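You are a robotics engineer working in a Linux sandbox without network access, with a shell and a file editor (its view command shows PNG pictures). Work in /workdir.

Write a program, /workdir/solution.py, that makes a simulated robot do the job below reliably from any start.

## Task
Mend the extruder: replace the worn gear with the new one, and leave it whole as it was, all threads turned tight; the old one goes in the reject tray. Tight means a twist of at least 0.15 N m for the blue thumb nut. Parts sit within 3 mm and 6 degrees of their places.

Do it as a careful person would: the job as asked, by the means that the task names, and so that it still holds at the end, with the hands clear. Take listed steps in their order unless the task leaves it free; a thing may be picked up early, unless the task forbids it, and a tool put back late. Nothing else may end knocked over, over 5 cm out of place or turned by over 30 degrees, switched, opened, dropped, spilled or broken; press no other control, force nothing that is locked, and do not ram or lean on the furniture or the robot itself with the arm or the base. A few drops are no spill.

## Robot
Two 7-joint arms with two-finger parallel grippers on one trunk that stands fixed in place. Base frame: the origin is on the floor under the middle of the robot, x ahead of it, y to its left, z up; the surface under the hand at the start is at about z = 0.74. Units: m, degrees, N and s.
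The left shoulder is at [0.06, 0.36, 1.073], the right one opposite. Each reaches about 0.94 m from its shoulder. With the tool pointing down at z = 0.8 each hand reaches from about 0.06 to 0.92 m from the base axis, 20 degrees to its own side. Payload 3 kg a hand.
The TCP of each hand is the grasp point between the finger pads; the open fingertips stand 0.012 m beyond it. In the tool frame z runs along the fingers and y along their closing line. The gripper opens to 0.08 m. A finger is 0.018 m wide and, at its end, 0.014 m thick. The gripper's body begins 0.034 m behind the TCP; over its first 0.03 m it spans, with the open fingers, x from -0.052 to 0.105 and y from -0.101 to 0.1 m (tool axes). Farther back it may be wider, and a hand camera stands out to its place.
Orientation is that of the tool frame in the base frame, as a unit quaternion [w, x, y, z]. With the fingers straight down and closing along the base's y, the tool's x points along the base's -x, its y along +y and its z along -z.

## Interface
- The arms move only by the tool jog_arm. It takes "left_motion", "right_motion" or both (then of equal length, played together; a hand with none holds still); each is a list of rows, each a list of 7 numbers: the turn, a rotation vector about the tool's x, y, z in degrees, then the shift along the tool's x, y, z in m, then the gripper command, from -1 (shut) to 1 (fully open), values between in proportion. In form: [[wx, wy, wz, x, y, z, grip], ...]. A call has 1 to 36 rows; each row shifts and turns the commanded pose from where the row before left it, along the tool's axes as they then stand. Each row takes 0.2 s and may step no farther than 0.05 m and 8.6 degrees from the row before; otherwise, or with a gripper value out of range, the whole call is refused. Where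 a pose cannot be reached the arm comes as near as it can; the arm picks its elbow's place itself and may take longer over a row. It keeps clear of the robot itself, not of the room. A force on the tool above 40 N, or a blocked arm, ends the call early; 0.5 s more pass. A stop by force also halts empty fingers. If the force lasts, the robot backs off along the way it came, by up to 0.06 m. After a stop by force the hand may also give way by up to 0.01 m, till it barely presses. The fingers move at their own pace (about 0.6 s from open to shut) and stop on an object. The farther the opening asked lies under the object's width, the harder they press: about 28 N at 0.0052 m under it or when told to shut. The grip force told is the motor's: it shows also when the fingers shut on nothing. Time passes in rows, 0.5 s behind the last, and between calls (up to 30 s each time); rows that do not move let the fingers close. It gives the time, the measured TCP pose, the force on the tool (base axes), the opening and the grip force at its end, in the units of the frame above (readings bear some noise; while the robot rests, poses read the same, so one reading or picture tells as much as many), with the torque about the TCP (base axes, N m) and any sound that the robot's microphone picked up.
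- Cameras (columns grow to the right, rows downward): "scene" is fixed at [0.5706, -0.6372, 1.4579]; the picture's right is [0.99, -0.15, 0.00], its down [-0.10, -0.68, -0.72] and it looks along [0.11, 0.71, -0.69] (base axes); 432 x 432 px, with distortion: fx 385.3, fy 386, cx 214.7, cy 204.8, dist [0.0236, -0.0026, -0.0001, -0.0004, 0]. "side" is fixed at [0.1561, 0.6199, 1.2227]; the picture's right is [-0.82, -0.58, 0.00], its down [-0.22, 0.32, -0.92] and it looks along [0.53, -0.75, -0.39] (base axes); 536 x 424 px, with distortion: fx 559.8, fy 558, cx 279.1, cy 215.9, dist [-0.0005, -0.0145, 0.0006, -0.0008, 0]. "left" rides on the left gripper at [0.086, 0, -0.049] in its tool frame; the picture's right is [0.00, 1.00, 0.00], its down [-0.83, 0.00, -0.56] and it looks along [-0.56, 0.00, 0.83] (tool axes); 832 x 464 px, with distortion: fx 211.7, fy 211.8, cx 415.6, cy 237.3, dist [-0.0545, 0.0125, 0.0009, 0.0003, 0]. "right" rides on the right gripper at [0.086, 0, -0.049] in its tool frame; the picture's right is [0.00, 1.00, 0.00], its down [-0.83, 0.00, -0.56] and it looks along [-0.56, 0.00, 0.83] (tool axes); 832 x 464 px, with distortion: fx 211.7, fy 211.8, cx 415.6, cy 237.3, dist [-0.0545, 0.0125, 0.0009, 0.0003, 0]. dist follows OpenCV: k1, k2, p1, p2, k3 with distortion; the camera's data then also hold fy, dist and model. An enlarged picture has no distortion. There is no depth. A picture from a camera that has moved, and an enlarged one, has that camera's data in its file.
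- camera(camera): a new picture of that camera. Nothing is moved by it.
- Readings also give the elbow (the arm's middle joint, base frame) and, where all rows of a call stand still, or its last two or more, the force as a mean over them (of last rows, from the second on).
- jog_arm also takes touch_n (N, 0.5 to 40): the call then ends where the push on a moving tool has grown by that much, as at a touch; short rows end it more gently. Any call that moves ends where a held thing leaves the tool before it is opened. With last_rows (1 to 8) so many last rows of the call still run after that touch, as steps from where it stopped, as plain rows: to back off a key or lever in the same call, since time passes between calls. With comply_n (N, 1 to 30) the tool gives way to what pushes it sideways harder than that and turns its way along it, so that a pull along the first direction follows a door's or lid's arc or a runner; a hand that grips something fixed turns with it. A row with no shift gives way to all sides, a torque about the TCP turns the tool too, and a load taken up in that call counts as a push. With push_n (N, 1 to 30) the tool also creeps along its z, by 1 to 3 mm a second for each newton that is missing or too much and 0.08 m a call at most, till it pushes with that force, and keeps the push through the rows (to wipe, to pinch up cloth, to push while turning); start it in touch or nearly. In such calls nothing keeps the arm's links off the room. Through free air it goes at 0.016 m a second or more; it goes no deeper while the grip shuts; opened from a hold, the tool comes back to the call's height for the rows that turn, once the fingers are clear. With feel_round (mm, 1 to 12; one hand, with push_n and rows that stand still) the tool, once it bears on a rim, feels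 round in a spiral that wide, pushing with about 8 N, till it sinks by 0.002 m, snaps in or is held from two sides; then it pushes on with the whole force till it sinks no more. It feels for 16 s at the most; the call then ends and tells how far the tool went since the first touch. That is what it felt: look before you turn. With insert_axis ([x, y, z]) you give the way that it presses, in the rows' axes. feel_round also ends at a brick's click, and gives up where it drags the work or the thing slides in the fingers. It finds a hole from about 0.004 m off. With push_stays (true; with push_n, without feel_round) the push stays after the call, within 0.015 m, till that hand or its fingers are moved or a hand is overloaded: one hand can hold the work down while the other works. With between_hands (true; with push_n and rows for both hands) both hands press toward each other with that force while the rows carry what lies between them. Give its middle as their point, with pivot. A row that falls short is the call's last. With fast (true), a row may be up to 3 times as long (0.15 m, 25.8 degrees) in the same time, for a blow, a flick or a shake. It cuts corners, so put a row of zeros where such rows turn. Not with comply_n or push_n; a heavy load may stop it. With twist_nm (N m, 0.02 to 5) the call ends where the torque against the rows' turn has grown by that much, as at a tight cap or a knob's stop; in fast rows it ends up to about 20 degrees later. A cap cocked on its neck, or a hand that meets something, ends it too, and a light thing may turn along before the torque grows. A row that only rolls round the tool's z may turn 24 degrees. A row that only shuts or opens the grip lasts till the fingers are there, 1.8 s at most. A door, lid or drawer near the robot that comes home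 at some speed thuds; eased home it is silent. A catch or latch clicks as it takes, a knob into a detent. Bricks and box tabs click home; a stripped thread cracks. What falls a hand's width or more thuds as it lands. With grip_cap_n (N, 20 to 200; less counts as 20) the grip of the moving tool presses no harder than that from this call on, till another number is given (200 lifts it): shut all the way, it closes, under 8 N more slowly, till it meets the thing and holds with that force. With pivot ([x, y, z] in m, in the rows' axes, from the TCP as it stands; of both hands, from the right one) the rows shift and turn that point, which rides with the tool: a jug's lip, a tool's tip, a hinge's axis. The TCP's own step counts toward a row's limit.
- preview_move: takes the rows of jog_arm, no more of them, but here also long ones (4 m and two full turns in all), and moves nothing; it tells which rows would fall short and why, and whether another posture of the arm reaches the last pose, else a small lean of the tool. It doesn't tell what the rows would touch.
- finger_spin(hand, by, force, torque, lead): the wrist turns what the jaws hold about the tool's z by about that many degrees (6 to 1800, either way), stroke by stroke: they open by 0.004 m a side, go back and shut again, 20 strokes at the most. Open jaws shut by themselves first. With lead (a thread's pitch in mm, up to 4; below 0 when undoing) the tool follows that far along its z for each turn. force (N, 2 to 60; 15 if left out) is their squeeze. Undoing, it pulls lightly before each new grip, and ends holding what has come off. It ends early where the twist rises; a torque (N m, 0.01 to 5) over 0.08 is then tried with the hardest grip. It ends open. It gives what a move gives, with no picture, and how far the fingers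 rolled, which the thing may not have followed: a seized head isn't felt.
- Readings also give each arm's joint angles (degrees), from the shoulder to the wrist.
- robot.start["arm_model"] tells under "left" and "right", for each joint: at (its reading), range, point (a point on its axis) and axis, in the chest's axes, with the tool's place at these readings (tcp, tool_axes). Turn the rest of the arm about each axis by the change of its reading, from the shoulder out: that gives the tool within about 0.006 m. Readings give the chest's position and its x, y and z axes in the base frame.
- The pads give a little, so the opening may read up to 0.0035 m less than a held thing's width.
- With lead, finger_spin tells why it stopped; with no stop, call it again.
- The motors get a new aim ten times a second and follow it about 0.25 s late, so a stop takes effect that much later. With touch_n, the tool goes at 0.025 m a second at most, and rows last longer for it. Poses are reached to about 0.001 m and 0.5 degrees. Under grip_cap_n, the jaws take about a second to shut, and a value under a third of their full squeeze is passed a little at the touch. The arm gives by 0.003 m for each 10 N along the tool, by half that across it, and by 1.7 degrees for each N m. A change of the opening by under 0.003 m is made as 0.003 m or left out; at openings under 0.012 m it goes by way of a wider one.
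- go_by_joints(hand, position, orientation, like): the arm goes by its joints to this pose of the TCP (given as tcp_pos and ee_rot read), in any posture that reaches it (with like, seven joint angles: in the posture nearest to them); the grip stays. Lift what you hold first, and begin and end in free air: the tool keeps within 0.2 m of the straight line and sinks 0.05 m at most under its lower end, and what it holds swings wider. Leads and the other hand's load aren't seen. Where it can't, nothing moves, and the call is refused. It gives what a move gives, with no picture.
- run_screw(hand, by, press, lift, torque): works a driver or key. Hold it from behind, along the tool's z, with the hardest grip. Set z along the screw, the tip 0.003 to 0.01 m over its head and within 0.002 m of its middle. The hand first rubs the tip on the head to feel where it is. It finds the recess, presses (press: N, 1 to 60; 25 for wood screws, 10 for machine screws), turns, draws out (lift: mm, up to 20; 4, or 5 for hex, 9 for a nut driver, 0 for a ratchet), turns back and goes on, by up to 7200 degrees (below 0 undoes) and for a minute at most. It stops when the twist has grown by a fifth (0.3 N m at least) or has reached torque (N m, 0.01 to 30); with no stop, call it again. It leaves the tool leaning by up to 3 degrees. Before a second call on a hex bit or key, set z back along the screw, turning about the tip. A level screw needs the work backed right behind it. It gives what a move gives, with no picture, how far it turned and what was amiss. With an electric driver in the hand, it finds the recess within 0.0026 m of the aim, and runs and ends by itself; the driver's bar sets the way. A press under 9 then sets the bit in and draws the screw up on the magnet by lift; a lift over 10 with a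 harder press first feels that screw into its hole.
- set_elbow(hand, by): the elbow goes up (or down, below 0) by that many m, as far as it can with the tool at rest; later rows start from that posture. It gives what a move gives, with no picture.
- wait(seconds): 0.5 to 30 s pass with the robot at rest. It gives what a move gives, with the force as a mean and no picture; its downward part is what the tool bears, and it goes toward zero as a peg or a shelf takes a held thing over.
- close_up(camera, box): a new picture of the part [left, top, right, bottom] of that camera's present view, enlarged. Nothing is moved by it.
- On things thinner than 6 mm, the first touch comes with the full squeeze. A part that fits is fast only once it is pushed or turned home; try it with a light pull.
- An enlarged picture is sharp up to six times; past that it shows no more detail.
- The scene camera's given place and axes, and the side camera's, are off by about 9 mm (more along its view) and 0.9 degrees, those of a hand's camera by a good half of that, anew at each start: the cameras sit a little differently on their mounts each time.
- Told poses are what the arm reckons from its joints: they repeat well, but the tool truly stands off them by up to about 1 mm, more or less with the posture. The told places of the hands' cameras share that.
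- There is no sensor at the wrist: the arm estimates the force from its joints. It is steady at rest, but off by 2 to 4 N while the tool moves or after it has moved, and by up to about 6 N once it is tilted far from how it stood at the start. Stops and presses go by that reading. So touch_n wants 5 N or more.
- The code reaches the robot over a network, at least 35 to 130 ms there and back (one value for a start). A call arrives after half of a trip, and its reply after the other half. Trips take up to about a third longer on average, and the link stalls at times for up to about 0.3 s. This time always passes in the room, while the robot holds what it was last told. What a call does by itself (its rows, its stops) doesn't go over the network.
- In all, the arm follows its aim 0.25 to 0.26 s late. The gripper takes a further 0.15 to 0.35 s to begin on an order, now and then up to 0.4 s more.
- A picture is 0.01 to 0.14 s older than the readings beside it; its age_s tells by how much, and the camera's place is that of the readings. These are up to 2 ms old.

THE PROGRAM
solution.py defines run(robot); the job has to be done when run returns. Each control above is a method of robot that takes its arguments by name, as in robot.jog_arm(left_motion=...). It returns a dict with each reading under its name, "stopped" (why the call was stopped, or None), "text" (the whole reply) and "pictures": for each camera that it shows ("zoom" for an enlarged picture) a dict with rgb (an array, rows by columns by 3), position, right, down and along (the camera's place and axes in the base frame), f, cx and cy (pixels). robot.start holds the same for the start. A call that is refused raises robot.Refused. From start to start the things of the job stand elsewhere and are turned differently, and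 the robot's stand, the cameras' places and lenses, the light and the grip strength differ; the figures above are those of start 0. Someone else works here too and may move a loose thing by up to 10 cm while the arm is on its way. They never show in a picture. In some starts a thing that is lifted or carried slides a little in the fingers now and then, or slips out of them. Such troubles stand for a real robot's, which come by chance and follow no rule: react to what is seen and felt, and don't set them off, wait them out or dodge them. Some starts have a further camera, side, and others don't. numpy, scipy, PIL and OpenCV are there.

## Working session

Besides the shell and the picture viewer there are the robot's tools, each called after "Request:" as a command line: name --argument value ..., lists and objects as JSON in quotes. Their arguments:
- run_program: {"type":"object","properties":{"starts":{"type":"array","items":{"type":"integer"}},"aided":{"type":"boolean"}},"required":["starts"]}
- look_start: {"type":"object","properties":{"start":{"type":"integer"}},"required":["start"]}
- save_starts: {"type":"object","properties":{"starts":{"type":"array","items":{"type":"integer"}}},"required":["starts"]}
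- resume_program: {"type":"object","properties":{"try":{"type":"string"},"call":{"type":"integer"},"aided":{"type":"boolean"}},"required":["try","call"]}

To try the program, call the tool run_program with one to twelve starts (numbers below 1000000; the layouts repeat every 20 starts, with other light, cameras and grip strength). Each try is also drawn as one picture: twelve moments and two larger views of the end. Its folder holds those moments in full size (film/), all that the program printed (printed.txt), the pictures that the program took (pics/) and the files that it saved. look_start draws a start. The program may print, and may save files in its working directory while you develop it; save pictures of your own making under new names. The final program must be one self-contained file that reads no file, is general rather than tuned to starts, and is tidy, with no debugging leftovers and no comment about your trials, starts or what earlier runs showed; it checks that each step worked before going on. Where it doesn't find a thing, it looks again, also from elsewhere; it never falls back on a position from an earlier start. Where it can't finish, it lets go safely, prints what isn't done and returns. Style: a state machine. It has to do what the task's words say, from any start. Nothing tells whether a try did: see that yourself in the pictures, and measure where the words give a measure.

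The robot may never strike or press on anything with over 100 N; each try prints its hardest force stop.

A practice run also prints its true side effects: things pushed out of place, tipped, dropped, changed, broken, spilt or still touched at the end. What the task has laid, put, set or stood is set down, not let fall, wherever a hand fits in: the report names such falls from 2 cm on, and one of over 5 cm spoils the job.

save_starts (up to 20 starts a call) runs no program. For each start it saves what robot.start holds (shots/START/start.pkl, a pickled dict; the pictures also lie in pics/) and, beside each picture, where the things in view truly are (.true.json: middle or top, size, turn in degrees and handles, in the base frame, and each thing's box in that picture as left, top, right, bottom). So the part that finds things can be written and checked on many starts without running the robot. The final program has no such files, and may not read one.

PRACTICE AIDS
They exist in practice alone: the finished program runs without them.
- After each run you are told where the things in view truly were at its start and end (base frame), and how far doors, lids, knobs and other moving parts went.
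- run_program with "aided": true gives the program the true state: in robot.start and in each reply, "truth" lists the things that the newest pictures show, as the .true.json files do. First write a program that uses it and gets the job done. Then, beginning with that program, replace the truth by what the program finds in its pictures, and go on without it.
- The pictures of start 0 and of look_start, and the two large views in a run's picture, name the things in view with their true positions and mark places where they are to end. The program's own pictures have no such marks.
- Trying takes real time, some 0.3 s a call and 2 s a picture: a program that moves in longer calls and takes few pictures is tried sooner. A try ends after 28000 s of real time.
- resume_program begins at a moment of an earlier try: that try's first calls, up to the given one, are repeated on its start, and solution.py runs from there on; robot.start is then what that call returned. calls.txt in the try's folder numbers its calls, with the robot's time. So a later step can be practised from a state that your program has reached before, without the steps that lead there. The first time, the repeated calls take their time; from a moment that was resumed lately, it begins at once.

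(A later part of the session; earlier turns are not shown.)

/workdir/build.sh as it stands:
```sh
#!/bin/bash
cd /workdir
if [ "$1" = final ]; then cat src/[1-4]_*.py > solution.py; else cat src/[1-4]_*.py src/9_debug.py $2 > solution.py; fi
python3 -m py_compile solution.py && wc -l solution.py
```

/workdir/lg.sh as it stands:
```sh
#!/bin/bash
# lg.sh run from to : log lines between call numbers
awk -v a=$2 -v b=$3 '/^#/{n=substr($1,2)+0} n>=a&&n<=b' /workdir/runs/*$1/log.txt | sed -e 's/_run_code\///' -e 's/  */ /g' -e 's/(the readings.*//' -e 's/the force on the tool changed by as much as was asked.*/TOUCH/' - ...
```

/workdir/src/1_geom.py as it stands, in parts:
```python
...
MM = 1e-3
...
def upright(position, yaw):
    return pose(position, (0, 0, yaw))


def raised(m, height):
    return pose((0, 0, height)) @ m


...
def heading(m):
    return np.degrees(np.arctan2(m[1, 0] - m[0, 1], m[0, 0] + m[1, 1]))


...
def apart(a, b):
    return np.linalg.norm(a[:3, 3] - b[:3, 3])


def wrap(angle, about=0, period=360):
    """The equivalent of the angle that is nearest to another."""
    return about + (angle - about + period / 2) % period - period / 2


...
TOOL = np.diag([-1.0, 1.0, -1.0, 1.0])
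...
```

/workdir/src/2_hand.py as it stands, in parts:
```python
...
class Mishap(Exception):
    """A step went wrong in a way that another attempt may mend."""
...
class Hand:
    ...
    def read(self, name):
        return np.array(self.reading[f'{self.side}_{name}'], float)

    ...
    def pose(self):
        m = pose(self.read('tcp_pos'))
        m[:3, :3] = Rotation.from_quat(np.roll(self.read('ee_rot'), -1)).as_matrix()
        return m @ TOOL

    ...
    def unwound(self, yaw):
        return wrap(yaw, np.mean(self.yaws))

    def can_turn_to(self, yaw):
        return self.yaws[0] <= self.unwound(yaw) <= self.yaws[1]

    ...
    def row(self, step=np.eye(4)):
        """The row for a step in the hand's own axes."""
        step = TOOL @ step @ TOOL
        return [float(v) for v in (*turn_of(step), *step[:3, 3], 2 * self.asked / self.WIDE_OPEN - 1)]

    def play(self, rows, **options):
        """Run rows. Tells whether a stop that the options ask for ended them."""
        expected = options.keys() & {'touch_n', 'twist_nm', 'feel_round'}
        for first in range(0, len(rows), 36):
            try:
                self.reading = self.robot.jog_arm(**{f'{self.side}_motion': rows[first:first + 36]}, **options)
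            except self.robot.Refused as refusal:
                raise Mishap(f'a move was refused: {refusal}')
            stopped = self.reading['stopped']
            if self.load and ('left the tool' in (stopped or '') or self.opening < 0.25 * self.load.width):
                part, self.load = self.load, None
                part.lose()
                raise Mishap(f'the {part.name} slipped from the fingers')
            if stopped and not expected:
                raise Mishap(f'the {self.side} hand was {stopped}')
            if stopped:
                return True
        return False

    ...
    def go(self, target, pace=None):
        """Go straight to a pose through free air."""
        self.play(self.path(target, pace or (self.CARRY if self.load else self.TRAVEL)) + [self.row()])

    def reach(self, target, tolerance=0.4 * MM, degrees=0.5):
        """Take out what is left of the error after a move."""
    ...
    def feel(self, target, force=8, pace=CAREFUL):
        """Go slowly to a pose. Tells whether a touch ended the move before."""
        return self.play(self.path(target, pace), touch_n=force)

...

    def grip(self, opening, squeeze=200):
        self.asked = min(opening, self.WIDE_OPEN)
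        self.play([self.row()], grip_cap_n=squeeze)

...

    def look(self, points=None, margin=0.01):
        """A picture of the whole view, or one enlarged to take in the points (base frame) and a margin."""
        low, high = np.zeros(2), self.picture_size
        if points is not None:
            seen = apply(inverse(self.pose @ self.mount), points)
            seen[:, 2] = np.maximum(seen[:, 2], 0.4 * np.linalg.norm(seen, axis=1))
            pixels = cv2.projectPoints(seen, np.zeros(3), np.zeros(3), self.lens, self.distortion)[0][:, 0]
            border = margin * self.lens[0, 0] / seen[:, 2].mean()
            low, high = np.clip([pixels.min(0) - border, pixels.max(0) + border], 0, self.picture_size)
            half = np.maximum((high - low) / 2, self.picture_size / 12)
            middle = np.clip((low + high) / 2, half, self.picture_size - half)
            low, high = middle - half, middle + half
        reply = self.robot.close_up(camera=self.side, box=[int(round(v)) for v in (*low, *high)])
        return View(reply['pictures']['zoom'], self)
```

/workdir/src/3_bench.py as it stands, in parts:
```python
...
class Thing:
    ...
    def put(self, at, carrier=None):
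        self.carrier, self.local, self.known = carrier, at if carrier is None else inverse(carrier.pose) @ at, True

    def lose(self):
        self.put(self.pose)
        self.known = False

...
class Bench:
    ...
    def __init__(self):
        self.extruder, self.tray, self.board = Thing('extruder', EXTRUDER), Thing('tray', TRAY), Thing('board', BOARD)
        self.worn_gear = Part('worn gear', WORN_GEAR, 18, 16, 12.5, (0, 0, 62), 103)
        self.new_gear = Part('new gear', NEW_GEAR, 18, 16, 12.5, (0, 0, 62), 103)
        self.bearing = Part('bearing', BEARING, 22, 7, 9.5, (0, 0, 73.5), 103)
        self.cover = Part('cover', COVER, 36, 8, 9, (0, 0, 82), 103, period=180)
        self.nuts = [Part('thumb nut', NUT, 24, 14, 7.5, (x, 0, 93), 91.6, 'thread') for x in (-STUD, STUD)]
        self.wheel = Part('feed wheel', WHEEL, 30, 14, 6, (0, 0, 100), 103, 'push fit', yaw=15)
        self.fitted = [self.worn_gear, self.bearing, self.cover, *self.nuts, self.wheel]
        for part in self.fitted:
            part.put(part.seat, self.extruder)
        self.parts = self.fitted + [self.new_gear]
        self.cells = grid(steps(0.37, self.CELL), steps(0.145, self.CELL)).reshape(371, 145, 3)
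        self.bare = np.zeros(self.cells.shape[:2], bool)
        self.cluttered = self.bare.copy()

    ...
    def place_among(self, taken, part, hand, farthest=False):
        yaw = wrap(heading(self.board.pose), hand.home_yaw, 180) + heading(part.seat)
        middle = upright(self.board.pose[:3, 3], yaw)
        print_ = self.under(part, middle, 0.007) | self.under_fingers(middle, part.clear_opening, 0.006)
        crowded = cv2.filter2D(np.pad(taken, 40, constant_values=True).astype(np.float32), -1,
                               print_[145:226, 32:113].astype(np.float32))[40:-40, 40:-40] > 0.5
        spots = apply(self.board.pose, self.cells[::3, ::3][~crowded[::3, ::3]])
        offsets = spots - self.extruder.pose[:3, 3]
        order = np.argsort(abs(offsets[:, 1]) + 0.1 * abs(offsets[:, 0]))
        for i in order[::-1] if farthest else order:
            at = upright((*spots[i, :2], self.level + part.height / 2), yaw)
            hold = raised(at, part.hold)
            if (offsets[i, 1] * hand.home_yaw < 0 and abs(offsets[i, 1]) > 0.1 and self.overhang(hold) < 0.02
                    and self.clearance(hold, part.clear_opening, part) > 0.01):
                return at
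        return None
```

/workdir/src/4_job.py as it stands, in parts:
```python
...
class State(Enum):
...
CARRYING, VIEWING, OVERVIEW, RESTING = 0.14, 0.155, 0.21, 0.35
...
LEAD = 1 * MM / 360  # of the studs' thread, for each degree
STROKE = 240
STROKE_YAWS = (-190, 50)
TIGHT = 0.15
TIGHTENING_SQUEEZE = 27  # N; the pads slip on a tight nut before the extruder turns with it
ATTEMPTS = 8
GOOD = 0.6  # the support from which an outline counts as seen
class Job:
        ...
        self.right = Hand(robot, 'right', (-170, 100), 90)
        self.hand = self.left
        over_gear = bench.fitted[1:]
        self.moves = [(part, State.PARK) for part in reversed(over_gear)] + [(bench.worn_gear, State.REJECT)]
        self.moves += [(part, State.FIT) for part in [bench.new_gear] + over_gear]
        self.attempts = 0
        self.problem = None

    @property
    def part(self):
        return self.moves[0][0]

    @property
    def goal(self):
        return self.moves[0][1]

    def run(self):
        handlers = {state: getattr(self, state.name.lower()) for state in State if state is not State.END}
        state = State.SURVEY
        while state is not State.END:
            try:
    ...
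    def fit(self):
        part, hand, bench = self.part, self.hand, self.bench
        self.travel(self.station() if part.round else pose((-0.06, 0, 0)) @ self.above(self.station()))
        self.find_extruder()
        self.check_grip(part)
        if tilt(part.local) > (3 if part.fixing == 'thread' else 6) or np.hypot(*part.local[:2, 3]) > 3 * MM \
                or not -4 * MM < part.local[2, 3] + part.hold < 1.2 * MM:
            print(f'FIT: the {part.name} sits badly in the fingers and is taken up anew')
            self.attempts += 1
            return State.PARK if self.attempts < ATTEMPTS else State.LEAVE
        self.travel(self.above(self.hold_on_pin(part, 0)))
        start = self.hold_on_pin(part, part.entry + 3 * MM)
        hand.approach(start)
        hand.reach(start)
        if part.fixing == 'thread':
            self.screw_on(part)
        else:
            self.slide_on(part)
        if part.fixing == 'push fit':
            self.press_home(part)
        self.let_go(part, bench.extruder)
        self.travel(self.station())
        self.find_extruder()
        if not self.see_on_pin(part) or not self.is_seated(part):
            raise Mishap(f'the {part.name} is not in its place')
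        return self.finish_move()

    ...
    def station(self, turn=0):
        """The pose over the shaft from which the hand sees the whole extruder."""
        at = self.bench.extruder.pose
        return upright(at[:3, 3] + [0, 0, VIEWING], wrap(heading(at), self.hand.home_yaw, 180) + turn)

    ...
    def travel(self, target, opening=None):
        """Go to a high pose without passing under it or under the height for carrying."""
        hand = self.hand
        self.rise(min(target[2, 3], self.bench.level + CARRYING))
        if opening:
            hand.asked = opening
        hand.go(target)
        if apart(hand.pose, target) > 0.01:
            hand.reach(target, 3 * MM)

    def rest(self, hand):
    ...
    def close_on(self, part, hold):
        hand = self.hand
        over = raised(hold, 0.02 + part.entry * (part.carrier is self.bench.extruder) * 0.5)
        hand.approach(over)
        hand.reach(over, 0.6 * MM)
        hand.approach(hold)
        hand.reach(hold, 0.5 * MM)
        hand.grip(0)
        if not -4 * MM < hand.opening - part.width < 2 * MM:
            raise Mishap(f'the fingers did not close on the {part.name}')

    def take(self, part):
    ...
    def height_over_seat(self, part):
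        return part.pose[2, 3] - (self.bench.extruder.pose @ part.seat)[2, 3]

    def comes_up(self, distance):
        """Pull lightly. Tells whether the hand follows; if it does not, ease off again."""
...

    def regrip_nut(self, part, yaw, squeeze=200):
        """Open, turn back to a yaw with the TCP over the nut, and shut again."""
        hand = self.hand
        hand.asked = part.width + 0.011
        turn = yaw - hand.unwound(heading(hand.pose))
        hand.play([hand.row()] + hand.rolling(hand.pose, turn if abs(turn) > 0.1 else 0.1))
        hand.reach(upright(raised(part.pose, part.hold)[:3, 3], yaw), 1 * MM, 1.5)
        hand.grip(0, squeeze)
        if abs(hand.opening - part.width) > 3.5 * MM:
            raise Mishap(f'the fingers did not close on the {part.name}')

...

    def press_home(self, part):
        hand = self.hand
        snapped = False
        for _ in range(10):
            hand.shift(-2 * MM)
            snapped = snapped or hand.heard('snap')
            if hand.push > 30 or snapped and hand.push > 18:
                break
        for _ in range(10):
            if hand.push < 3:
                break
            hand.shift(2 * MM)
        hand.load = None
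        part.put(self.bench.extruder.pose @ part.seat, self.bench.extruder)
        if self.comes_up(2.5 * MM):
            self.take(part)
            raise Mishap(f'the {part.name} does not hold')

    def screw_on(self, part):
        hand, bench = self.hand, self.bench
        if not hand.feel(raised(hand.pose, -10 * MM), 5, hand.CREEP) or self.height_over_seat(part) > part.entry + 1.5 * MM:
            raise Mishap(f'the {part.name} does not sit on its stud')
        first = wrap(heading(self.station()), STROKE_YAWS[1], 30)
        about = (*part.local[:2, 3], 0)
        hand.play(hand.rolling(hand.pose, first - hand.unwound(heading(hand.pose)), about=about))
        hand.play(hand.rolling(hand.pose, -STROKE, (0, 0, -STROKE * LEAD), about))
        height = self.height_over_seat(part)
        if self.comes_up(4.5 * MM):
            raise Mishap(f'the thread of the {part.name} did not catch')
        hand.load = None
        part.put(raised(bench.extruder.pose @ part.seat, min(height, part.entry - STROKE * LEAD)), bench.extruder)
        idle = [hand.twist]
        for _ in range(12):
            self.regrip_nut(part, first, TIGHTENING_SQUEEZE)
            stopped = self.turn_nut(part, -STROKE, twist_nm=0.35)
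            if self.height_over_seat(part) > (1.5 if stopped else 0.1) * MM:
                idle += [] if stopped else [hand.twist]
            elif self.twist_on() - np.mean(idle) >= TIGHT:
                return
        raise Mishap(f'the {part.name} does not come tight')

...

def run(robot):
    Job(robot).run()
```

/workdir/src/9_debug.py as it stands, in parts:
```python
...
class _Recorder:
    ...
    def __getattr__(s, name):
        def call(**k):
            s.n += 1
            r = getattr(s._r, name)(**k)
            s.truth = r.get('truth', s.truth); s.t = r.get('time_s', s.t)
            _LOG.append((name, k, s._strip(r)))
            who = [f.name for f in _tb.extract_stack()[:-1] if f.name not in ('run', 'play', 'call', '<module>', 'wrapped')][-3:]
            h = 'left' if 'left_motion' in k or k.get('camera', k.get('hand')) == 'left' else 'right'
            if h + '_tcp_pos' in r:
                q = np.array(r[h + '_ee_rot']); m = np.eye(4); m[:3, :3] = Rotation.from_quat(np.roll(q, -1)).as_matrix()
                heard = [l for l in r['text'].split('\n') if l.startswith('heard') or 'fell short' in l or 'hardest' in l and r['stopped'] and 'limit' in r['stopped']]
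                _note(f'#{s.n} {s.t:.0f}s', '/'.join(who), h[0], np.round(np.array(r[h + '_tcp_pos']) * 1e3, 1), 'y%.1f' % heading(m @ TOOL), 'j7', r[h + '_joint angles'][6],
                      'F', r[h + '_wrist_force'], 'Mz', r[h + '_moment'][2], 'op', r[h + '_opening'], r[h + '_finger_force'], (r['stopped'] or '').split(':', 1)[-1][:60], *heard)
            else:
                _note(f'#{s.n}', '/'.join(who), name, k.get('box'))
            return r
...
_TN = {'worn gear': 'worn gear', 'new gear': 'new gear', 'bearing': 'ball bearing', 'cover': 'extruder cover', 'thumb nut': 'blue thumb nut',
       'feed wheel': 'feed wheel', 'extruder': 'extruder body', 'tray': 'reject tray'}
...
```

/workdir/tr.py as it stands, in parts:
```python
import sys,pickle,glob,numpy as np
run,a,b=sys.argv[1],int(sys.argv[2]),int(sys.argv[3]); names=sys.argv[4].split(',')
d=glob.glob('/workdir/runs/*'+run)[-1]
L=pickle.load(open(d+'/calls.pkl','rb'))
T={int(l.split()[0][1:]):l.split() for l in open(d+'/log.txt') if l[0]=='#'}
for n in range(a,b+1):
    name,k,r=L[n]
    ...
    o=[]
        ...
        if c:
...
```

```bash
cd /workdir && python3 tr.py 013_start24 492 498 nut,body | cut -c1-170; ./lg.sh 013_start20 448 459 200 | grep ">"; python3 tr.py 013_start20 450 466 wheel,body | cut -c1-170;  ./lg.sh 013_start37 226 243 200 | grep ">"; python3 tr.py 013_start37 229 250 "new gear,body" | cut -c1-170
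```

```text
492 twist_on [488.3, 153.1, 850.2] y-162.6 F [2.5, -1.2, 0.7] 0.11 op0.0 nut [470, 143, 841] y174 t0 body [474, 97, 799] y-86 t0
493 twist_on [488.6, 152.6, 850.4] y-167.6 F [3.4, -3.2, -1.2] 0.19 op0.0 nut [470, 143, 841] y174 t0 body [474, 97, 799] y-86 t0
494 twist_on [489.1, 152.6, 850.6] y-172.9 F [3.0, -2.7, -2.3] 0.11 op0.0 nut [470, 143, 841] y174 t0 body [474, 97, 799] y-85 t0
495 twist_on [489.6, 151.8, 850.7] y-177.6 F [6.2, -2.7, -0.7] 0.23 op0.0 nut [470, 143, 841] y174 t0 body [474, 97, 799] y-85 t0
496 twist_on [489.8, 151.1, 851.1] y177.4 F [6.5, -5.0, 0.2] 0.10 op0.0 nut [469, 143, 841] y175 t1 body [473, 97, 800] y-85 t1
497 regrip_nut [487.5, 157.9, 850.1] y-83.1 F [0.4, 0.3, 0.7] -0.03 op35.1 nut [472, 136, 841] y174 t0 body [475, 90, 799] y-86 t0
498 grip [487.5, 157.9, 850.1] y-83.2 F [0.8, -1.5, 0.8] 0.02 op47.1 nut [472, 136, 841] y174 t0 body [475, 90, 799] y-86 t0
 > check_grip None feed wheel err [ 0. -1.8 0.1] yaw -85.5/-101.0 tilt 0.5/0 at [0.683, -0.001, 0.897] local [-0.2 -0.1 0.1] [-0.1 -0.5 0. ]
450 feel [683.6, -2.3, 867.5] y-70.0 F [0.0, -0.2, 0.5] -0.03 op28.5 wheel [683, -1, 862] y-86 t1 body [684, -1, 799] y-86 t0
451 go [683.5, -3.4, 867.2] y-70.6 F [0.1, 0.4, 0.5] 0.16 op28.5 wheel [683, -2, 861] y-86 t1 body [684, -1, 799] y-86 t0
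452 go [683.3, -2.2, 866.3] y-70.6 F [0.4, -0.3, 0.0] 0.04 op28.5 wheel [683, -1, 861] y-86 t1 body [684, -1, 799] y-86 t0
453 go [683.6, -3.1, 867.3] y-70.0 F [0.0, -0.2, 0.6] 0.08 op28.5 wheel [683, -2, 861] y-86 t1 body [684, -1, 799] y-86 t0
454 feel [683.5, -3.2, 863.6] y-70.0 F [0.0, -0.5, 1.4] 0.08 op28.5 wheel [683, -2, 858] y-86 t1 body [684, -1, 799] y-86 t0
455 feel [684.1, -2.9, 862.4] y-70.0 F [0.6, 0.0, 1.4] -0.02 op28.5 wheel [684, -1, 857] y-86 t1 body [684, -1, 799] y-86 t0
456 slide_on [683.2, -2.4, 854.7] y-70.0 F [3.5, -0.2, 0.8] -0.03 op28.5 wheel [683, -1, 849] y-86 t0 body [684, -1, 799] y-86 t0
457 feel [682.2, -2.7, 863.7] y-70.2 F [0.7, 0.5, 0.0] -0.04 op28.5 wheel [682, -1, 858] y-86 t0 body [684, -1, 799] y-86 t0
458 feel [682.3, -2.7, 863.5] y-70.0 F [0.9, 0.9, 1.2] -0.12 op28.5 wheel [682, -1, 858] y-86 t0 body [684, -1, 799] y-86 t0
459 slide_on [683.3, -2.7, 854.6] y-70.2 F [0.2, 0.5, 2.4] 0.11 op28.5 wheel [684, -1, 849] y-86 t0 body [684, -1, 799] y-86 t0
460 feel [683.8, -2.7, 887.9] y-70.0 F [-0.2, 0.5, -0.5] 0.04 op28.5 wheel [684, -1, 882] y-86 t0 body [684, -1, 799] y-86 t0
461 go [683.6, -1.9, 902.4] y-85.4 F [0.3, 0.0, 0.5] 0.07 op28.5 wheel [684, -1, 897] y-101 t1 body [684, -1, 799] y-86 t0
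464 go [684.4, -2.4, 888.6] y-70.8 F [1.3, 0.8, 2.1] 0.05 op28.5 wheel [684, -1, 883] y-86 t0 body [684, -1, 799] y-86 t0
465 feel [683.3, -3.1, 866.2] y-70.3 F [0.9, 1.0, 2.5] 0.15 op28.5 wheel [683, -1, 861] y-86 t1 body [684, -1, 799] y-86 t0
466 go [683.6, -2.0, 866.9] y-70.3 F [1.1, 0.6, 1.5] 0.16 op28.5 wheel [684, -1, 861] y-86 t1 body [684, -1, 799] y-86 t0
 > find_extruder None extruder err [0.2 0.5 0.4] yaw -88.7/-89.0 tilt 0.0/0 at [0.634, 0.0, 0.799]
 > check_grip None new gear err [-0.2 0. 0. ] yaw -89.8/15.0 tilt 1.7/0 at [0.635, 0.001, 0.891] local [-0.4 0. 0.2] [-0. -1.6 -0. ]
 > find_extruder None extruder err [0.6 0.4 0.4] yaw -88.6/-89.0 tilt 0.0/0 at [0.634, 0.0, 0.799]
 > check_grip None new gear err [0.3 0.4 1.3] yaw -88.5/16.0 tilt 2.8/1 at [0.634, 0.001, 0.889] local [-1. -0. -0.7] [-0.1 -3.1 -0. ]
230 go [634.5, -0.6, 888.8] y-88.9 F [-0.8, -0.7, -2.0] 0.01 op16.8 new gear [634, 0, 876] y16 t2 body [634, 0, 799] y-89 t0
231 feel [634.0, -0.2, 874.7] y-88.3 F [1.1, -0.9, -1.0] -0.01 op16.8 new gear [634, 0, 862] y16 t2 body [634, 0, 799] y-89 t0
232 go [634.0, -0.1, 874.5] y-88.7 F [0.8, -1.7, -1.5] -0.12 op16.8 new gear [634, 0, 861] y16 t2 body [634, 0, 799] y-89 t0
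233 feel [634.1, -0.0, 825.8] y-88.7 F [0.5, -1.2, -1.7] 0.02 op16.5 new gear [634, 1, 811] y16 t1 body [634, 0, 799] y-89 t0
234 feel [634.4, -0.0, 825.3] y-88.7 F [0.5, -0.4, -1.9] -0.01 op16.5 new gear [634, 0, 810] y16 t1 body [634, 0, 799] y-89 t0
235 slide_on [633.9, 0.0, 824.9] y-88.2 F [2.3, -3.1, -2.2] 0.01 op16.5 new gear [634, 1, 810] y16 t1 body [634, 0, 799] y-89 t0
236 feel [633.8, 0.3, 826.7] y-88.2 F [2.2, -2.3, -2.9] 0.00 op16.5 new gear [634, 1, 812] y16 t1 body [634, 0, 799] y-89 t0
237 feel [633.8, 0.3, 825.1] y-88.4 F [-0.7, -1.8, -0.9] 0.01 op16.5 new gear [634, 0, 810] y16 t1 body [634, 0, 799] y-89 t0
238 slide_on [635.0, 0.1, 824.3] y-88.5 F [-1.2, -1.2, 0.1] 0.04 op16.5 new gear [635, 1, 810] y16 t0 body [634, 0, 799] y-89 t0
239 feel [634.7, 0.3, 887.8] y-88.5 F [0.3, -1.6, -2.0] 0.04 op16.5 new gear [634, 1, 874] y16 t0 body [634, 0, 799] y-89 t0
240 go [634.3, 0.3, 903.5] y-88.5 F [0.9, 1.2, -2.5] -0.02 op16.5 new gear [634, 1, 889] y16 t1 body [634, 0, 799] y-89 t0
243 go [634.9, -1.6, 888.1] y-88.6 F [-1.1, -0.8, -1.2] 0.06 op16.5 new gear [635, -1, 874] y16 t2 body [634, 0, 799] y-89 t0
244 feel [634.7, -1.7, 875.4] y-88.6 F [-0.3, 0.3, -0.9] 0.12 op16.5 new gear [634, -1, 861] y16 t2 body [634, 0, 799] y-89 t0
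245 feel [634.8, -0.6, 827.4] y-88.6 F [-1.1, 1.1, -3.2] 0.16 op16.5 new gear [634, 0, 813] y16 t3 body [634, 0, 799] y-89 t0
246 feel [634.9, -0.8, 824.5] y-88.6 F [-2.3, 2.4, 0.1] 0.05 op16.5 new gear [634, 0, 810] y16 t3 body [634, 0, 799] y-89 t0
247 grip [634.7, -1.8, 824.5] y-88.6 F [0.4, -1.6, -1.9] -0.12 op31.6 new gear [634, 0, 810] y16 t0 body [634, 0, 799] y-89 t0
248 go [634.9, -1.3, 887.9] y-88.6 F [0.1, -0.4, -0.3] -0.07 op31.6 new gear [634, 0, 810] y16 t0 body [634, 0, 799] y-89 t0
249 go [634.4, 0.2, 903.4] y-88.5 F [-1.3, -1.2, -3.3] 0.02 op31.6 new gear [634, 0, 810] y16 t0 body [634, 0, 799] y-89 t0
```

```bash
cd /workdir && ./lg.sh 013_start29 128 142 | grep -v sup; python3 tr.py 013_start29 128 140 nut | cut -c1-170; echo; ./lg.sh 013_start26 398 424 | grep -v "sup\|close_up";  ./lg.sh 013_start26 612 620 | grep -v "sup\|close_up"
```

```text
#128 222s take_off/unscrew/turn_nut l [534.8 196.8 854.2] y60.4 j7 70.9 F [-3.8, 0.1, 1.7] Mz -0.2 op 0.0232 30.0 
#129 224s unscrew/comes_up/shift l [535.8 197.4 857.2] y60.3 j7 70.9 F [-1.3, 1.1, 0.5] Mz -0.01 op 0.0232 30.0 
#130 225s take_off/lift/feel l [535.3 197.1 888.8] y60.0 j7 73.5 F [0.8, 1.4, -0.5] Mz -0.43 op 0.0232 30.3 
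== park thumb nut attempts 0
#131 park/check_grip/look close_up [335, 279, 473, 381]
 > check_grip None thumb nut err [-0.6 -0.7 0.7] yaw 60.0/30.0 tilt 0.1/0 at [0.536, 0.198, 0.881] local [ 0.3 -0. 0.4] [ 0. 0. -0.]
#132 231s park/travel/go l [455.3 300.4 889.1] y-90.0 j7 -78.8 F [0.8, 1.7, 0.8] Mz -0.15 op 0.0228 29.5 
#133 235s park/approach/feel l [455.4 300.9 807.6] y-90.5 j7 -93.6 F [-0.7, 1.5, 2.1] Mz -0.11 op 0.0225 29.9 
#134 park/look close_up [304, 156, 511, 363]
#135 237s set_down/approach/feel l [455.6 299.6 767.1] y-90.3 j7 -98.8 F [-0.4, 1.8, 2.5] Mz -0.18 op 0.0225 29.8 
#136 238s park/set_down/feel l [455.8 299.7 765.5] y-90.3 j7 -99.0 F [0.0, 1.6, 2.5] Mz -0.16 op 0.0225 29.5 TOUCH
!! park Mishap the thumb nut did not come to stand
== recover thumb nut attempts 1
#137 244s recover/lift/feel l [455.8 299.8 888.1] y-90.3 j7 -78.1 F [0.2, 1.7, 0.1] Mz -0.15 op 0.0225 29.5 
== park thumb nut attempts 1
#138 park/check_grip/look close_up [335, 282, 473, 383]
 > check_grip None thumb nut err [0.8 0.7 0.7] yaw -90.3/-136.0 tilt 1.2/0 at [0.455, 0.299, 0.878] local [ 0.2 0. -1.9] [ 0. -1.6 -0. ]
#139 245s park/travel/go l [455.6 299.6 888. ] y-90.4 j7 -76.7 F [0.1, 2.3, 0.1] Mz -0.23 op 0.0225 30.1 
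#140 249s park/approach/feel l [455.6 301. 809.8] y-90.4 j7 -86.3 F [-0.5, 1.6, 0.7] Mz -0.26 op 0.0225 30.2 
#141 park/look close_up [306, 158, 508, 361]
#142 251s set_down/approach/feel l [456.3 299.9 770.4] y-90.3 j7 -91.3 F [0.4, 2.1, 2.0] Mz -0.06 op 0.0225 30.1 
128 turn_nut [534.8, 196.8, 854.2] y60.4 F [-3.8, 0.1, 1.7] -0.20 op23.2 nut [535, 198, 846] y30 t0
129 shift [535.8, 197.4, 857.2] y60.3 F [-1.3, 1.1, 0.5] -0.01 op23.2 nut [536, 198, 849] y30 t0
130 feel [535.3, 197.1, 888.8] y60.0 F [0.8, 1.4, -0.5] -0.43 op23.2 nut [536, 198, 881] y30 t0
132 go [455.3, 300.4, 889.1] y-90.0 F [0.8, 1.7, 0.8] -0.15 op22.8 nut [455, 299, 881] y-136 t0
133 feel [455.4, 300.9, 807.6] y-90.5 F [-0.7, 1.5, 2.1] -0.11 op22.5 nut [455, 300, 797] y-136 t1
135 feel [455.6, 299.6, 767.1] y-90.3 F [-0.4, 1.8, 2.5] -0.18 op22.5 nut [456, 299, 757] y-136 t0
136 feel [455.8, 299.7, 765.5] y-90.3 F [0.0, 1.6, 2.5] -0.16 op22.5 nut [456, 298, 755] y-136 t0
137 feel [455.8, 299.8, 888.1] y-90.3 F [0.2, 1.7, 0.1] -0.15 op22.5 nut [456, 299, 878] y-136 t0
139 go [455.6, 299.6, 888.0] y-90.4 F [0.1, 2.3, 0.1] -0.23 op22.5 nut [455, 299, 877] y-136 t0
140 feel [455.6, 301.0, 809.8] y-90.4 F [-0.5, 1.6, 0.7] -0.26 op22.5 nut [456, 300, 799] y-136 t1

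 > see_on_pin False thumb nut err [2.3 0.8 1.2] yaw -90.0/-24.0 tilt 0.0/0 at [0.637, 0.105, 0.841] seat [-8.3 1.5 0. ]
!! take_off Mishap the thumb nut is not on the extruder
== recover thumb nut attempts 2
#399 622s recover/grip l [636.7 50.4 903.8] y-90.0 j7 -51.8 F [-0.5, -0.4, -1.1] Mz 0.08 op 0.0501 0.1 
#400 623s _run_module_as_main/recover r [ 450.8 -399.3 1099.4] y90.1 j7 -91.4 F [0.4, 0.1, 0.6] Mz 0.09 op 0.0322 0.2 
== search thumb nut attempts 2
#401 625s search/travel/go l [637.9 51.5 904. ] y-90.0 j7 -52.0 F [-0.7, 0.0, -1.2] Mz 0.1 op 0.08 0.0 
 > find_extruder None extruder err [ 0.8 -2.1 1.3] yaw -90.0/-91.0 tilt 0.0/0 at [0.637, 0.059, 0.799]
 > see_on_pin False thumb nut at [639.3 105.8 842.2] known False truth [([0.637, 0.105, 0.841], 0), ([0.636, 0.173, 0.755], 0)] seat [685.3 105.8 749.2]
#404 626s look_down_on/travel/go l [639.1 86.2 959.8] y-90.0 j7 -57.1 F [0.3, -0.6, 0.6] Mz 0.07 op 0.08 0.1 
 > spot False thumb nut at [639.3 105.8 842.2] known False truth [([0.637, 0.105, 0.841], 0), ([0.636, 0.173, 0.755], 0)]
#407 628s look_down_on/travel/go l [638.6 29.2 959.2] y-90.1 j7 -51.6 F [0.7, 0.0, 0.5] Mz 0.07 op 0.08 0.1 
 > spot False thumb nut at [639.3 105.8 842.2] known False truth [([0.637, 0.105, 0.841], 0), ([0.636, 0.173, 0.755], 0)]
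#409 630s look_down_on/travel/go l [636.7 179.5 959.5] y-89.7 j7 -66.3 F [0.4, -1.4, -0.2] Mz 0.02 op 0.08 0.0 
 > spot False thumb nut at [639.3 105.8 842.2] known False truth [([0.637, 0.105, 0.841], 0), ([0.636, 0.173, 0.755], 0)]
#412 632s look_down_on/travel/go l [ 639.6 -120.4 957.7] y-90.1 j7 -42.2 F [-0.7, -0.1, -0.2] Mz 0.16 op 0.08 0.1 
 > spot False thumb nut at [639.3 105.8 842.2] known False truth [([0.637, 0.105, 0.841], 0), ([0.636, 0.173, 0.755], 0)]
#414 636s look_down_on/travel/go l [635. 329.4 959.3] y-90.1 j7 -83.1 F [0.7, -2.1, 1.3] Mz 0.09 op 0.08 0.1 
 > spot False thumb nut at [639.3 105.8 842.2] known False truth [([0.637, 0.105, 0.841], 0), ([0.636, 0.173, 0.755], 0)]
#416 640s look_down_on/travel/go l [ 641.8 -191.8 959.9] y-89.6 j7 -43.2 F [0.3, 0.0, -0.2] Mz 0.1 op 0.08 0.0 
#417 641s travel/reach/go l [ 641.1 -193.1 960.3] y-89.6 j7 -43.3 F [0.6, -0.4, -0.4] Mz 0.02 op 0.08 0.2 
#418 642s travel/reach/go l [ 640.2 -194. 959.7] y-89.6 j7 -43.5 F [0.0, -0.4, 0.7] Mz 0.07 op 0.08 0.2 
#419 644s travel/reach/go l [ 639.5 -195. 959.5] y-90.0 j7 -44.4 F [-0.5, -1.4, 0.5] Mz 0.07 op 0.08 0.0 
!! search Mishap the left hand does not get to its aim
== recover thumb nut attempts 3
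#420 644s recover/grip l [ 639.2 -195.3 959.6] y-90.2 j7 -44.4 F [-0.2, -1.1, 0.5] Mz 0.07 op 0.08 0.0 
#421 646s _run_module_as_main/recover r [ 450.8 -399.2 1099.2] y90.2 j7 -91.4 F [0.4, 0.3, -1.6] Mz -0.19 op 0.0322 0.0 
== search thumb nut attempts 3
#422 648s search/travel/go l [636.1 57. 904.9] y-89.7 j7 -55.0 F [-0.1, -1.1, -0.5] Mz 0.03 op 0.08 0.1 
 > find_extruder None extruder err [ 0.4 -0.1 1.2] yaw -90.0/-91.0 tilt 0.0/0 at [0.637, 0.059, 0.799]
 > see_on_pin True thumb nut err [0.5 0.1 0.7] yaw -90.0/-24.0 tilt 0.2/0 at [0.637, 0.105, 0.841] seat [-0.2 0. -0.5]
== take_off thumb nut attempts 3
#612 988s fit/screw_on/twist_on l [638. 113.8 849.9] y157.5 j7 -158.9 F [2.6, 0.1, -1.1] Mz 0.43 op 0.023 27.4 
#613 988s fit/screw_on/twist_on l [637.5 114.1 850. ] y152.5 j7 -163.3 F [-0.5, 2.0, 0.8] Mz 0.37 op 0.023 27.2 
#614 991s fit/let_go/grip l [637.4 114.4 848.7] y151.9 j7 -163.9 F [0.6, -0.3, 1.1] Mz 0.2 op 0.0382 0.0 
#615 992s travel/rise/go l [636.9 113.5 890.7] y151.9 j7 -165.8 F [-0.3, -2.0, -1.0] Mz -0.06 op 0.0382 0.1 
#616 996s fit/travel/go l [639.7 65.8 903.9] y-88.4 j7 -52.5 F [1.0, -0.4, -0.4] Mz 0.05 op 0.0382 0.0 
 > find_extruder None extruder err [0.6 0.7 1.1] yaw -87.1/-88.0 tilt 0.0/0 at [0.64, 0.067, 0.799]
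 > see_on_pin True thumb nut err [0.2 0.7 1.3] yaw -87.1/58.0 tilt 0.0/0 at [0.638, 0.113, 0.841] seat [-0.1 -0.1 0.1]
== pick_up thumb nut attempts 0
!! pick_up GiveUp the thumb nut lies where the hand does not fit
== leave thumb nut attempts 0
#619 998s leave/grip l [639.8 66. 903.9] y-88.4 j7 -52.6 F [0.9, -0.3, -0.4] Mz 0.05 op 0.0501 0.1 
#620 1000s rest/rise/go l [639.8 65.8 999.3] y-88.4 j7 -55.0 F [0.5, 0.1, -0.6] Mz -0.02 op 0.0501 0.3 
```

```bash
cd /workdir && for a in "29 252 258 bearing" "30 207 214 worn" "37 289 294 cover" "24 247 256 bearing" "27 210 218 new" "33 283 290 nut"; do set -- $a; echo "start $1"; python3 tr.py 013_start$1 $2 $3 $4 | cut -c1-150 | sed -e 's/F \[[^]]*\] [^ ]* //'; done; grep -h "slipped\|left the tool" runs/013_start{29,30,37}/log.txt | cut -c1-250
```

```text
start 29
252 feel [581.8, 304.8, 761.5] y-90.0 op35.9 bearing [582, 305, 751] y-90 t0
253 grip [581.8, 304.8, 761.5] y-90.5 op20.9 bearing [582, 305, 751] y-90 t0
254 feel [582.6, 304.1, 889.2] y-90.5 op0.0 bearing [581, 304, 751] y-48 t0
255 grip [582.5, 304.1, 889.3] y-90.5 op12.0 bearing [581, 304, 751] y-48 t0
256 go [582.4, 304.5, 903.8] y-90.5 op12.0 bearing [581, 304, 751] y-48 t0
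257 recover [582.4, 304.5, 903.6] y90.2 op12.0 bearing [581, 304, 751] y-48 t0
258 go [534.4, 151.2, 903.7] y-90.6 op80.0 bearing [581, 304, 751] y-48 t0
start 30
207 grip [584.1, 150.3, 823.5] y89.8 op17.1 worn [584, 151, 810] y-90 t0
208 feel [583.3, 150.1, 887.6] y89.8 op17.1 worn [583, 150, 874] y-90 t0
210 go [529.0, -42.9, 944.3] y89.8 op0.0 worn [537, -17, 756] y-67 t0
211 grip [529.0, -42.9, 944.5] y89.8 op12.0 worn [537, -17, 756] y-67 t0
212 recover [449.6, 399.7, 1098.5] y89.8 op35.8 worn [537, -17, 756] y-67 t0
213 go [583.7, 150.5, 903.1] y89.8 op80.1 worn [537, -17, 756] y-67 t0
start 37
289 go [635.1, 205.7, 761.3] y-89.2 op49.6 cover [635, 206, 752] y-90 t0
290 grip [635.0, 205.6, 761.1] y-89.2 op35.7 cover [635, 206, 752] y-90 t0
291 feel [635.0, 206.4, 802.9] y-89.2 op11.0 cover [635, 206, 752] y-89 t0
292 grip [635.0, 206.5, 802.5] y-89.2 op22.9 cover [635, 206, 752] y-89 t0
293 go [634.8, 206.6, 903.6] y-89.2 op22.9 cover [635, 206, 752] y-89 t0
294 recover [634.7, 206.6, 903.4] y89.8 op22.9 cover [635, 206, 752] y-89 t0
start 24
249 go [386.9, 285.0, 887.4] y-90.2 op36.0
250 feel [385.7, 285.8, 806.5] y-90.2 op36.0
252 grip [385.1, 285.8, 806.5] y-90.2 op48.0
253 go [385.1, 285.6, 902.9] y-90.2 op48.0
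254 recover [385.1, 285.6, 902.8] y89.9 op48.0
255 go [484.2, 100.1, 904.3] y-90.0 op80.1
start 27
210 go [615.8, -191.2, 1000.0] y90.3 op32.0 new [579, 307, 756] y-80 t0
211 go [449.1, -400.7, 1098.7] y90.2 op32.0 new [579, 307, 756] y-80 t0
212 go [579.4, 307.0, 889.3] y-90.2 op32.0 new [579, 307, 756] y-80 t0
213 feel [579.7, 306.7, 814.2] y-90.0 op32.0 new [650, 345, 756] y-102 t0
215 grip [579.6, 306.8, 814.3] y-90.0 op43.9 new [650, 345, 756] y-102 t0
216 go [579.8, 307.0, 903.5] y-90.0 op43.9 new [650, 345, 756] y-102 t0
217 recover [579.7, 307.1, 903.4] y90.2 op43.9 new [650, 345, 756] y-102 t0
218 go [684.4, 50.5, 905.0] y-89.8 op79.9 new [650, 345, 756] y-102 t0
start 33
284 go [556.0, 294.7, 886.7] y-89.4 op37.4 nut [557, 295, 755] y-118 t0
285 feel [556.2, 294.0, 806.7] y-89.4 op37.4 nut [636, 272, 755] y-117 t0
287 grip [556.3, 294.3, 806.8] y-89.4 op49.4 nut [636, 272, 755] y-117 t0
288 go [556.2, 294.6, 902.6] y-89.4 op49.4 nut [636, 272, 755] y-117 t0
289 recover [556.2, 294.6, 902.5] y90.0 op49.4 nut [636, 272, 755] y-117 t0
290 go [634.5, 150.8, 902.9] y-89.4 op79.4 nut [636, 272, 755] y-117 t0
#254 423s pick_up/lift/feel l [582.6 304.1 889.2] y-90.5 j7 -91.5 F [0.6, 1.6, -0.9] Mz -0.29 op 0.0 24.0  the held thing left the tool; the commanded pose is now the heard: thud
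!! pick_up Mishap the bearing slipped from the fingers
#210 344s reject/travel/go r [529.  -42.9 944.3] y89.8 j7 -53.3 F [-0.8, -1.9, -0.1] Mz -0.21 op 0.0 25.3  the held thing left the tool; the commanded pose is now the heard: thud
!! reject Mishap the worn gear slipped from the fingers
#291 489s pick_up/lift/feel l [635.  206.4 802.9] y-89.2 j7 -68.6 F [-1.8, 0.6, -3.8] Mz 0.13 op 0.011 0.1  the held thing left the tool; the commanded pose is now the
!! pick_up Mishap the cover slipped from the fingers
```

```bash
cd /workdir && python3 - <<'E'
s=open('src/4_job.py').read()
def rep(a,b):
    global s
    assert s.count(a)==1,(s.count(a),a)
    s=s.replace(a,b)
a=s.index('    def regrip_nut'); b=s.index('    def press_home')
s=s[:a]+'''    def regrip_nut(self, part, yaw):
        """Open, turn back to a yaw with the TCP over the nut, and shut again."""
        hand = self.hand
        hand.asked = part.width + 0.011
        hand.play([hand.row()] + hand.rolling(yaw - hand.yaw))
        hand.reach(upright(raised(part.pose, part.hold)[:3, 3], yaw), 1 * MM, 1.5)
        hand.close_on(part)

    def turn_nut(self, part, angle, **options):
        """Turn the held nut along its thread. Tells whether the twist stopped it."""
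        hand, before = self.hand, self.hand.yaw
        height = self.height_over_seat(part)
        climb = np.clip(height + angle * LEAD, 0, part.entry) - height
        stopped = hand.play(hand.rolling(angle, climb), **options)
        part.put(raised(part.pose, climb * (hand.yaw - before) / angle), self.bench.extruder)
        if not hand.holds(part):
            raise Mishap(f'the fingers slipped off the {part.name}')
        return stopped

    def unscrew(self, part):
        first = wrap(heading(self.station()), STROKE_YAWS[0], FLUTE)
        for _ in range(13):
            self.regrip_nut(part, first)
            self.turn_nut(part, STROKE)
            if self.height_over_seat(part) > part.entry - 1.5 * MM and self.comes_up(3 * MM):
                part.put(raised(part.pose, 3 * MM), self.bench.extruder)
                return
        raise Mishap(f'the {part.name} does not come off')

    def slide_on(self, part):
        """Lower the part over its pin, feeling round for the hole where it bears on the pin's top."""
        hand = self.hand
        slow = 10 * MM if part.fixing else 5 * MM
        for tries_left in (2, 1, 0):
            height = self.height_over_seat(part)
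            if height < slow + 1 * MM or not hand.feel(raised(hand.pose, slow - height)):
                hand.feel(raised(hand.pose, -5 * MM - self.height_over_seat(part)), 6, hand.CREEP)
            if self.height_over_seat(part) < 7.5 * MM:
                return
            if tries_left:
                down = -(hand.pose @ TOOL)[2, :3]
                hand.play([hand.row()] * 4, push_n=10, feel_round=4, insert_axis=[float(v) for v in down])
        raise Mishap(f'the {part.name} does not go on its pin')

'''+s[b:]
a=s.index('    def screw_on'); b=s.index('\n\ndef run(robot)')
s=s[:a]+'''    def start_thread(self, part):
        """Set the nut on its stud, turn it a little, and try with a pull that the thread has caught."""
        hand, extruder = self.hand, self.bench.extruder
        touched = hand.feel(raised(hand.pose, -10 * MM), 5, hand.CREEP)
        if not touched or abs(self.height_over_seat(part) - part.entry) > 2.5 * MM:
            raise Mishap(f'the {part.name} does not sit on its stud')
        hand.play(hand.rolling(-STROKE / 2, -STROKE / 2 * LEAD, (*part.local[:2, 3], 0)))
        if self.comes_up(4.5 * MM):
            raise Mishap(f'the thread of the {part.name} did not catch')
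        hand.load = None
        part.put(raised(extruder.pose @ part.seat, part.entry - STROKE / 2 * LEAD), extruder)

    def tighten(self, part):
        """Run the nut down in long strokes, then turn it on in small steps till the twist has risen.

        Single readings of the twist are rough, so their mean is compared with that of the freely running nut.
        """
        hand = self.hand
        first = wrap(heading(self.station()), STROKE_YAWS[1], FLUTE)
        free = [hand.twist]
        for _ in range(12):
            self.regrip_nut(part, first)
            stroke = min(STROKE, FLUTE * (int(self.height_over_seat(part) / LEAD / FLUTE) - 3))
            if stroke > 0 and not self.turn_nut(part, -stroke, twist_nm=0.35):
                free.append(hand.twist)
                continue
            twists = []
            while hand.yaw > first - STROKE:
                self.turn_nut(part, -4)
                (free if stroke <= 0 and self.height_over_seat(part) > 50 * LEAD else twists).append(hand.twist)
                if len(twists) >= 10 and np.mean(twists[-10:]) - np.mean(free) >= TIGHT:
                    return
        raise Mishap(f'the {part.name} does not come tight')
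'''+s[b:]
rep('''            self.screw_on(part)
''','''            self.start_thread(part)
            self.tighten(part)
''')
rep('''TIGHTENING_SQUEEZE = 27  # N; the pads slip on a tight nut before the extruder turns with it
''','')
rep('''STROKE = 240
''','''FLUTE = 30
STROKE = 240
''')
rep('''        hand.grip(0)
        if not -4 * MM < hand.opening - part.width < 2 * MM:
            raise Mishap(f'the fingers did not close on the {part.name}')
''','''        hand.close_on(part)
''')
rep('''        if apart(hand.pose, target) > 0.01:
            hand.reach(target, 3 * MM)
''','')
open('src/4_job.py','w').write(s)
s=open('src/2_hand.py').read()
a=s.index('    def grip('); b=s.index('    def look(')
s=s[:a]+'''    def grip(self, opening):
        self.asked = min(opening, self.WIDE_OPEN)
        self.play([self.row()])

    def holds(self, part):
        return -4 * MM < self.opening - part.width < 2 * MM

    def close_on(self, part):
        self.grip(0)
        if not self.holds(part):
            raise Mishap(f'the fingers did not close on the {part.name}')

    def rolling(self, angle, climb=0.0, about=(0, 0, 0)):
        """Rows that turn the hand about its z through a point of its own, and raise it meanwhile."""
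        count = max(1, int(np.ceil(abs(angle) / 24)))
        step = upright(about, angle / count) @ pose(self.pose[2, :3] * climb / count - about)
        return [[0.0, 0.0, float(-angle / count)] + self.row(step)[3:]] * count

'''+s[b:]
rep('''    def can_turn_to(''','''    @property
    def yaw(self):
        return self.unwound(heading(self.pose))

    def can_turn_to(''')
rep('''        expected = options.keys() & {'touch_n', 'twist_nm', 'feel_round'}
''','')
rep("if stopped and not expected:","if stopped and not options:")
open('src/2_hand.py','w').write(s)
s=open('src/3_bench.py').read()
rep("(x, 0, 93), 91.6, 'thread')","(x, 0, 93), 91.3, 'thread')")
rep("abs(offsets[i, 1]) > 0.1 and","abs(offsets[i, 1]) > 0.125 and")
open('src/3_bench.py','w').write(s)
s=open('src/9_debug.py').read()
rep("np.round(np.array(r[h + '_tcp_pos']) * 1e3, 1), 'y","np.round(np.array(r[h + '_tcp_pos']) * 1e3, 1).tolist(), 'y")
open('src/9_debug.py','w').write(s)
E
cat > src/x_drop.py <<'E'


# ======== staged drops
_rng = None
def _drop(self):
    global _rng
    hand, part = self.hand, self.hand.load
    if _rng is None: _rng = np.random.default_rng(int(self.robot.start['left_tcp_pos'][0] * 1e4))
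    near = _rng.random() < 0.35
    d = _rng.uniform(0, 0.004) if near else _rng.uniform(0.004, 0.085)
    a = np.radians(_rng.uniform(-50, 50) + (90 if hand is self.left else -90)) if not near else _rng.uniform(0, 6.3)
    way = np.array([np.cos(a), np.sin(a), 0])
    start = hand.pose
    hand.load = None; part.lose()
    hand.go(pose(way * d) @ start, 0.025)
    hand.grip(0.08)
    self.robot.wait(seconds=1.5)
    self.travel(upright(self.bench.extruder.pose[:3, 3] + [0, 0.03 * np.sign(-hand.home_yaw), OVERVIEW], hand.home_yaw))
    hand.look()
    E = self.bench.extruder.pose[:3, 3]
    c = [t for t in self.robot.truth if t['name'] == _TN[part.name]]
    c = [t for t in c if not any(np.linalg.norm(np.array(t['centre']) - q) < 0.004 for q in _seen)] or c
    if part is self.bench.nuts[1]: c = [t for t in c if np.linalg.norm(np.array(t['centre']) - self.bench.nuts[0].pose[:3, 3]) > 0.004] or c
    for t in c: _seen.append(np.array(t['centre']))
    print(part.name[:9], '#%d' % self.robot.n, 'from', np.round((start[:2, 3] + way[:2] * d - E[:2]) * 1e3).astype(int).tolist(), '->', [(np.round((np.array(t['centre']) - E) * 1e3).astype(int).tolist(), t['tilt']) for t in c])
    self.moves.pop(0)
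    return State.NEXT if self.moves[0][1] is not State.FIT else State.END
_seen = []
Job.park = Job.reject = _drop
Job.recover = lambda self: State.END
Job.leave = lambda self: State.END
E
./build.sh src/x_drop.py src/x_drop.py
```

```text
1572 solution.py
```

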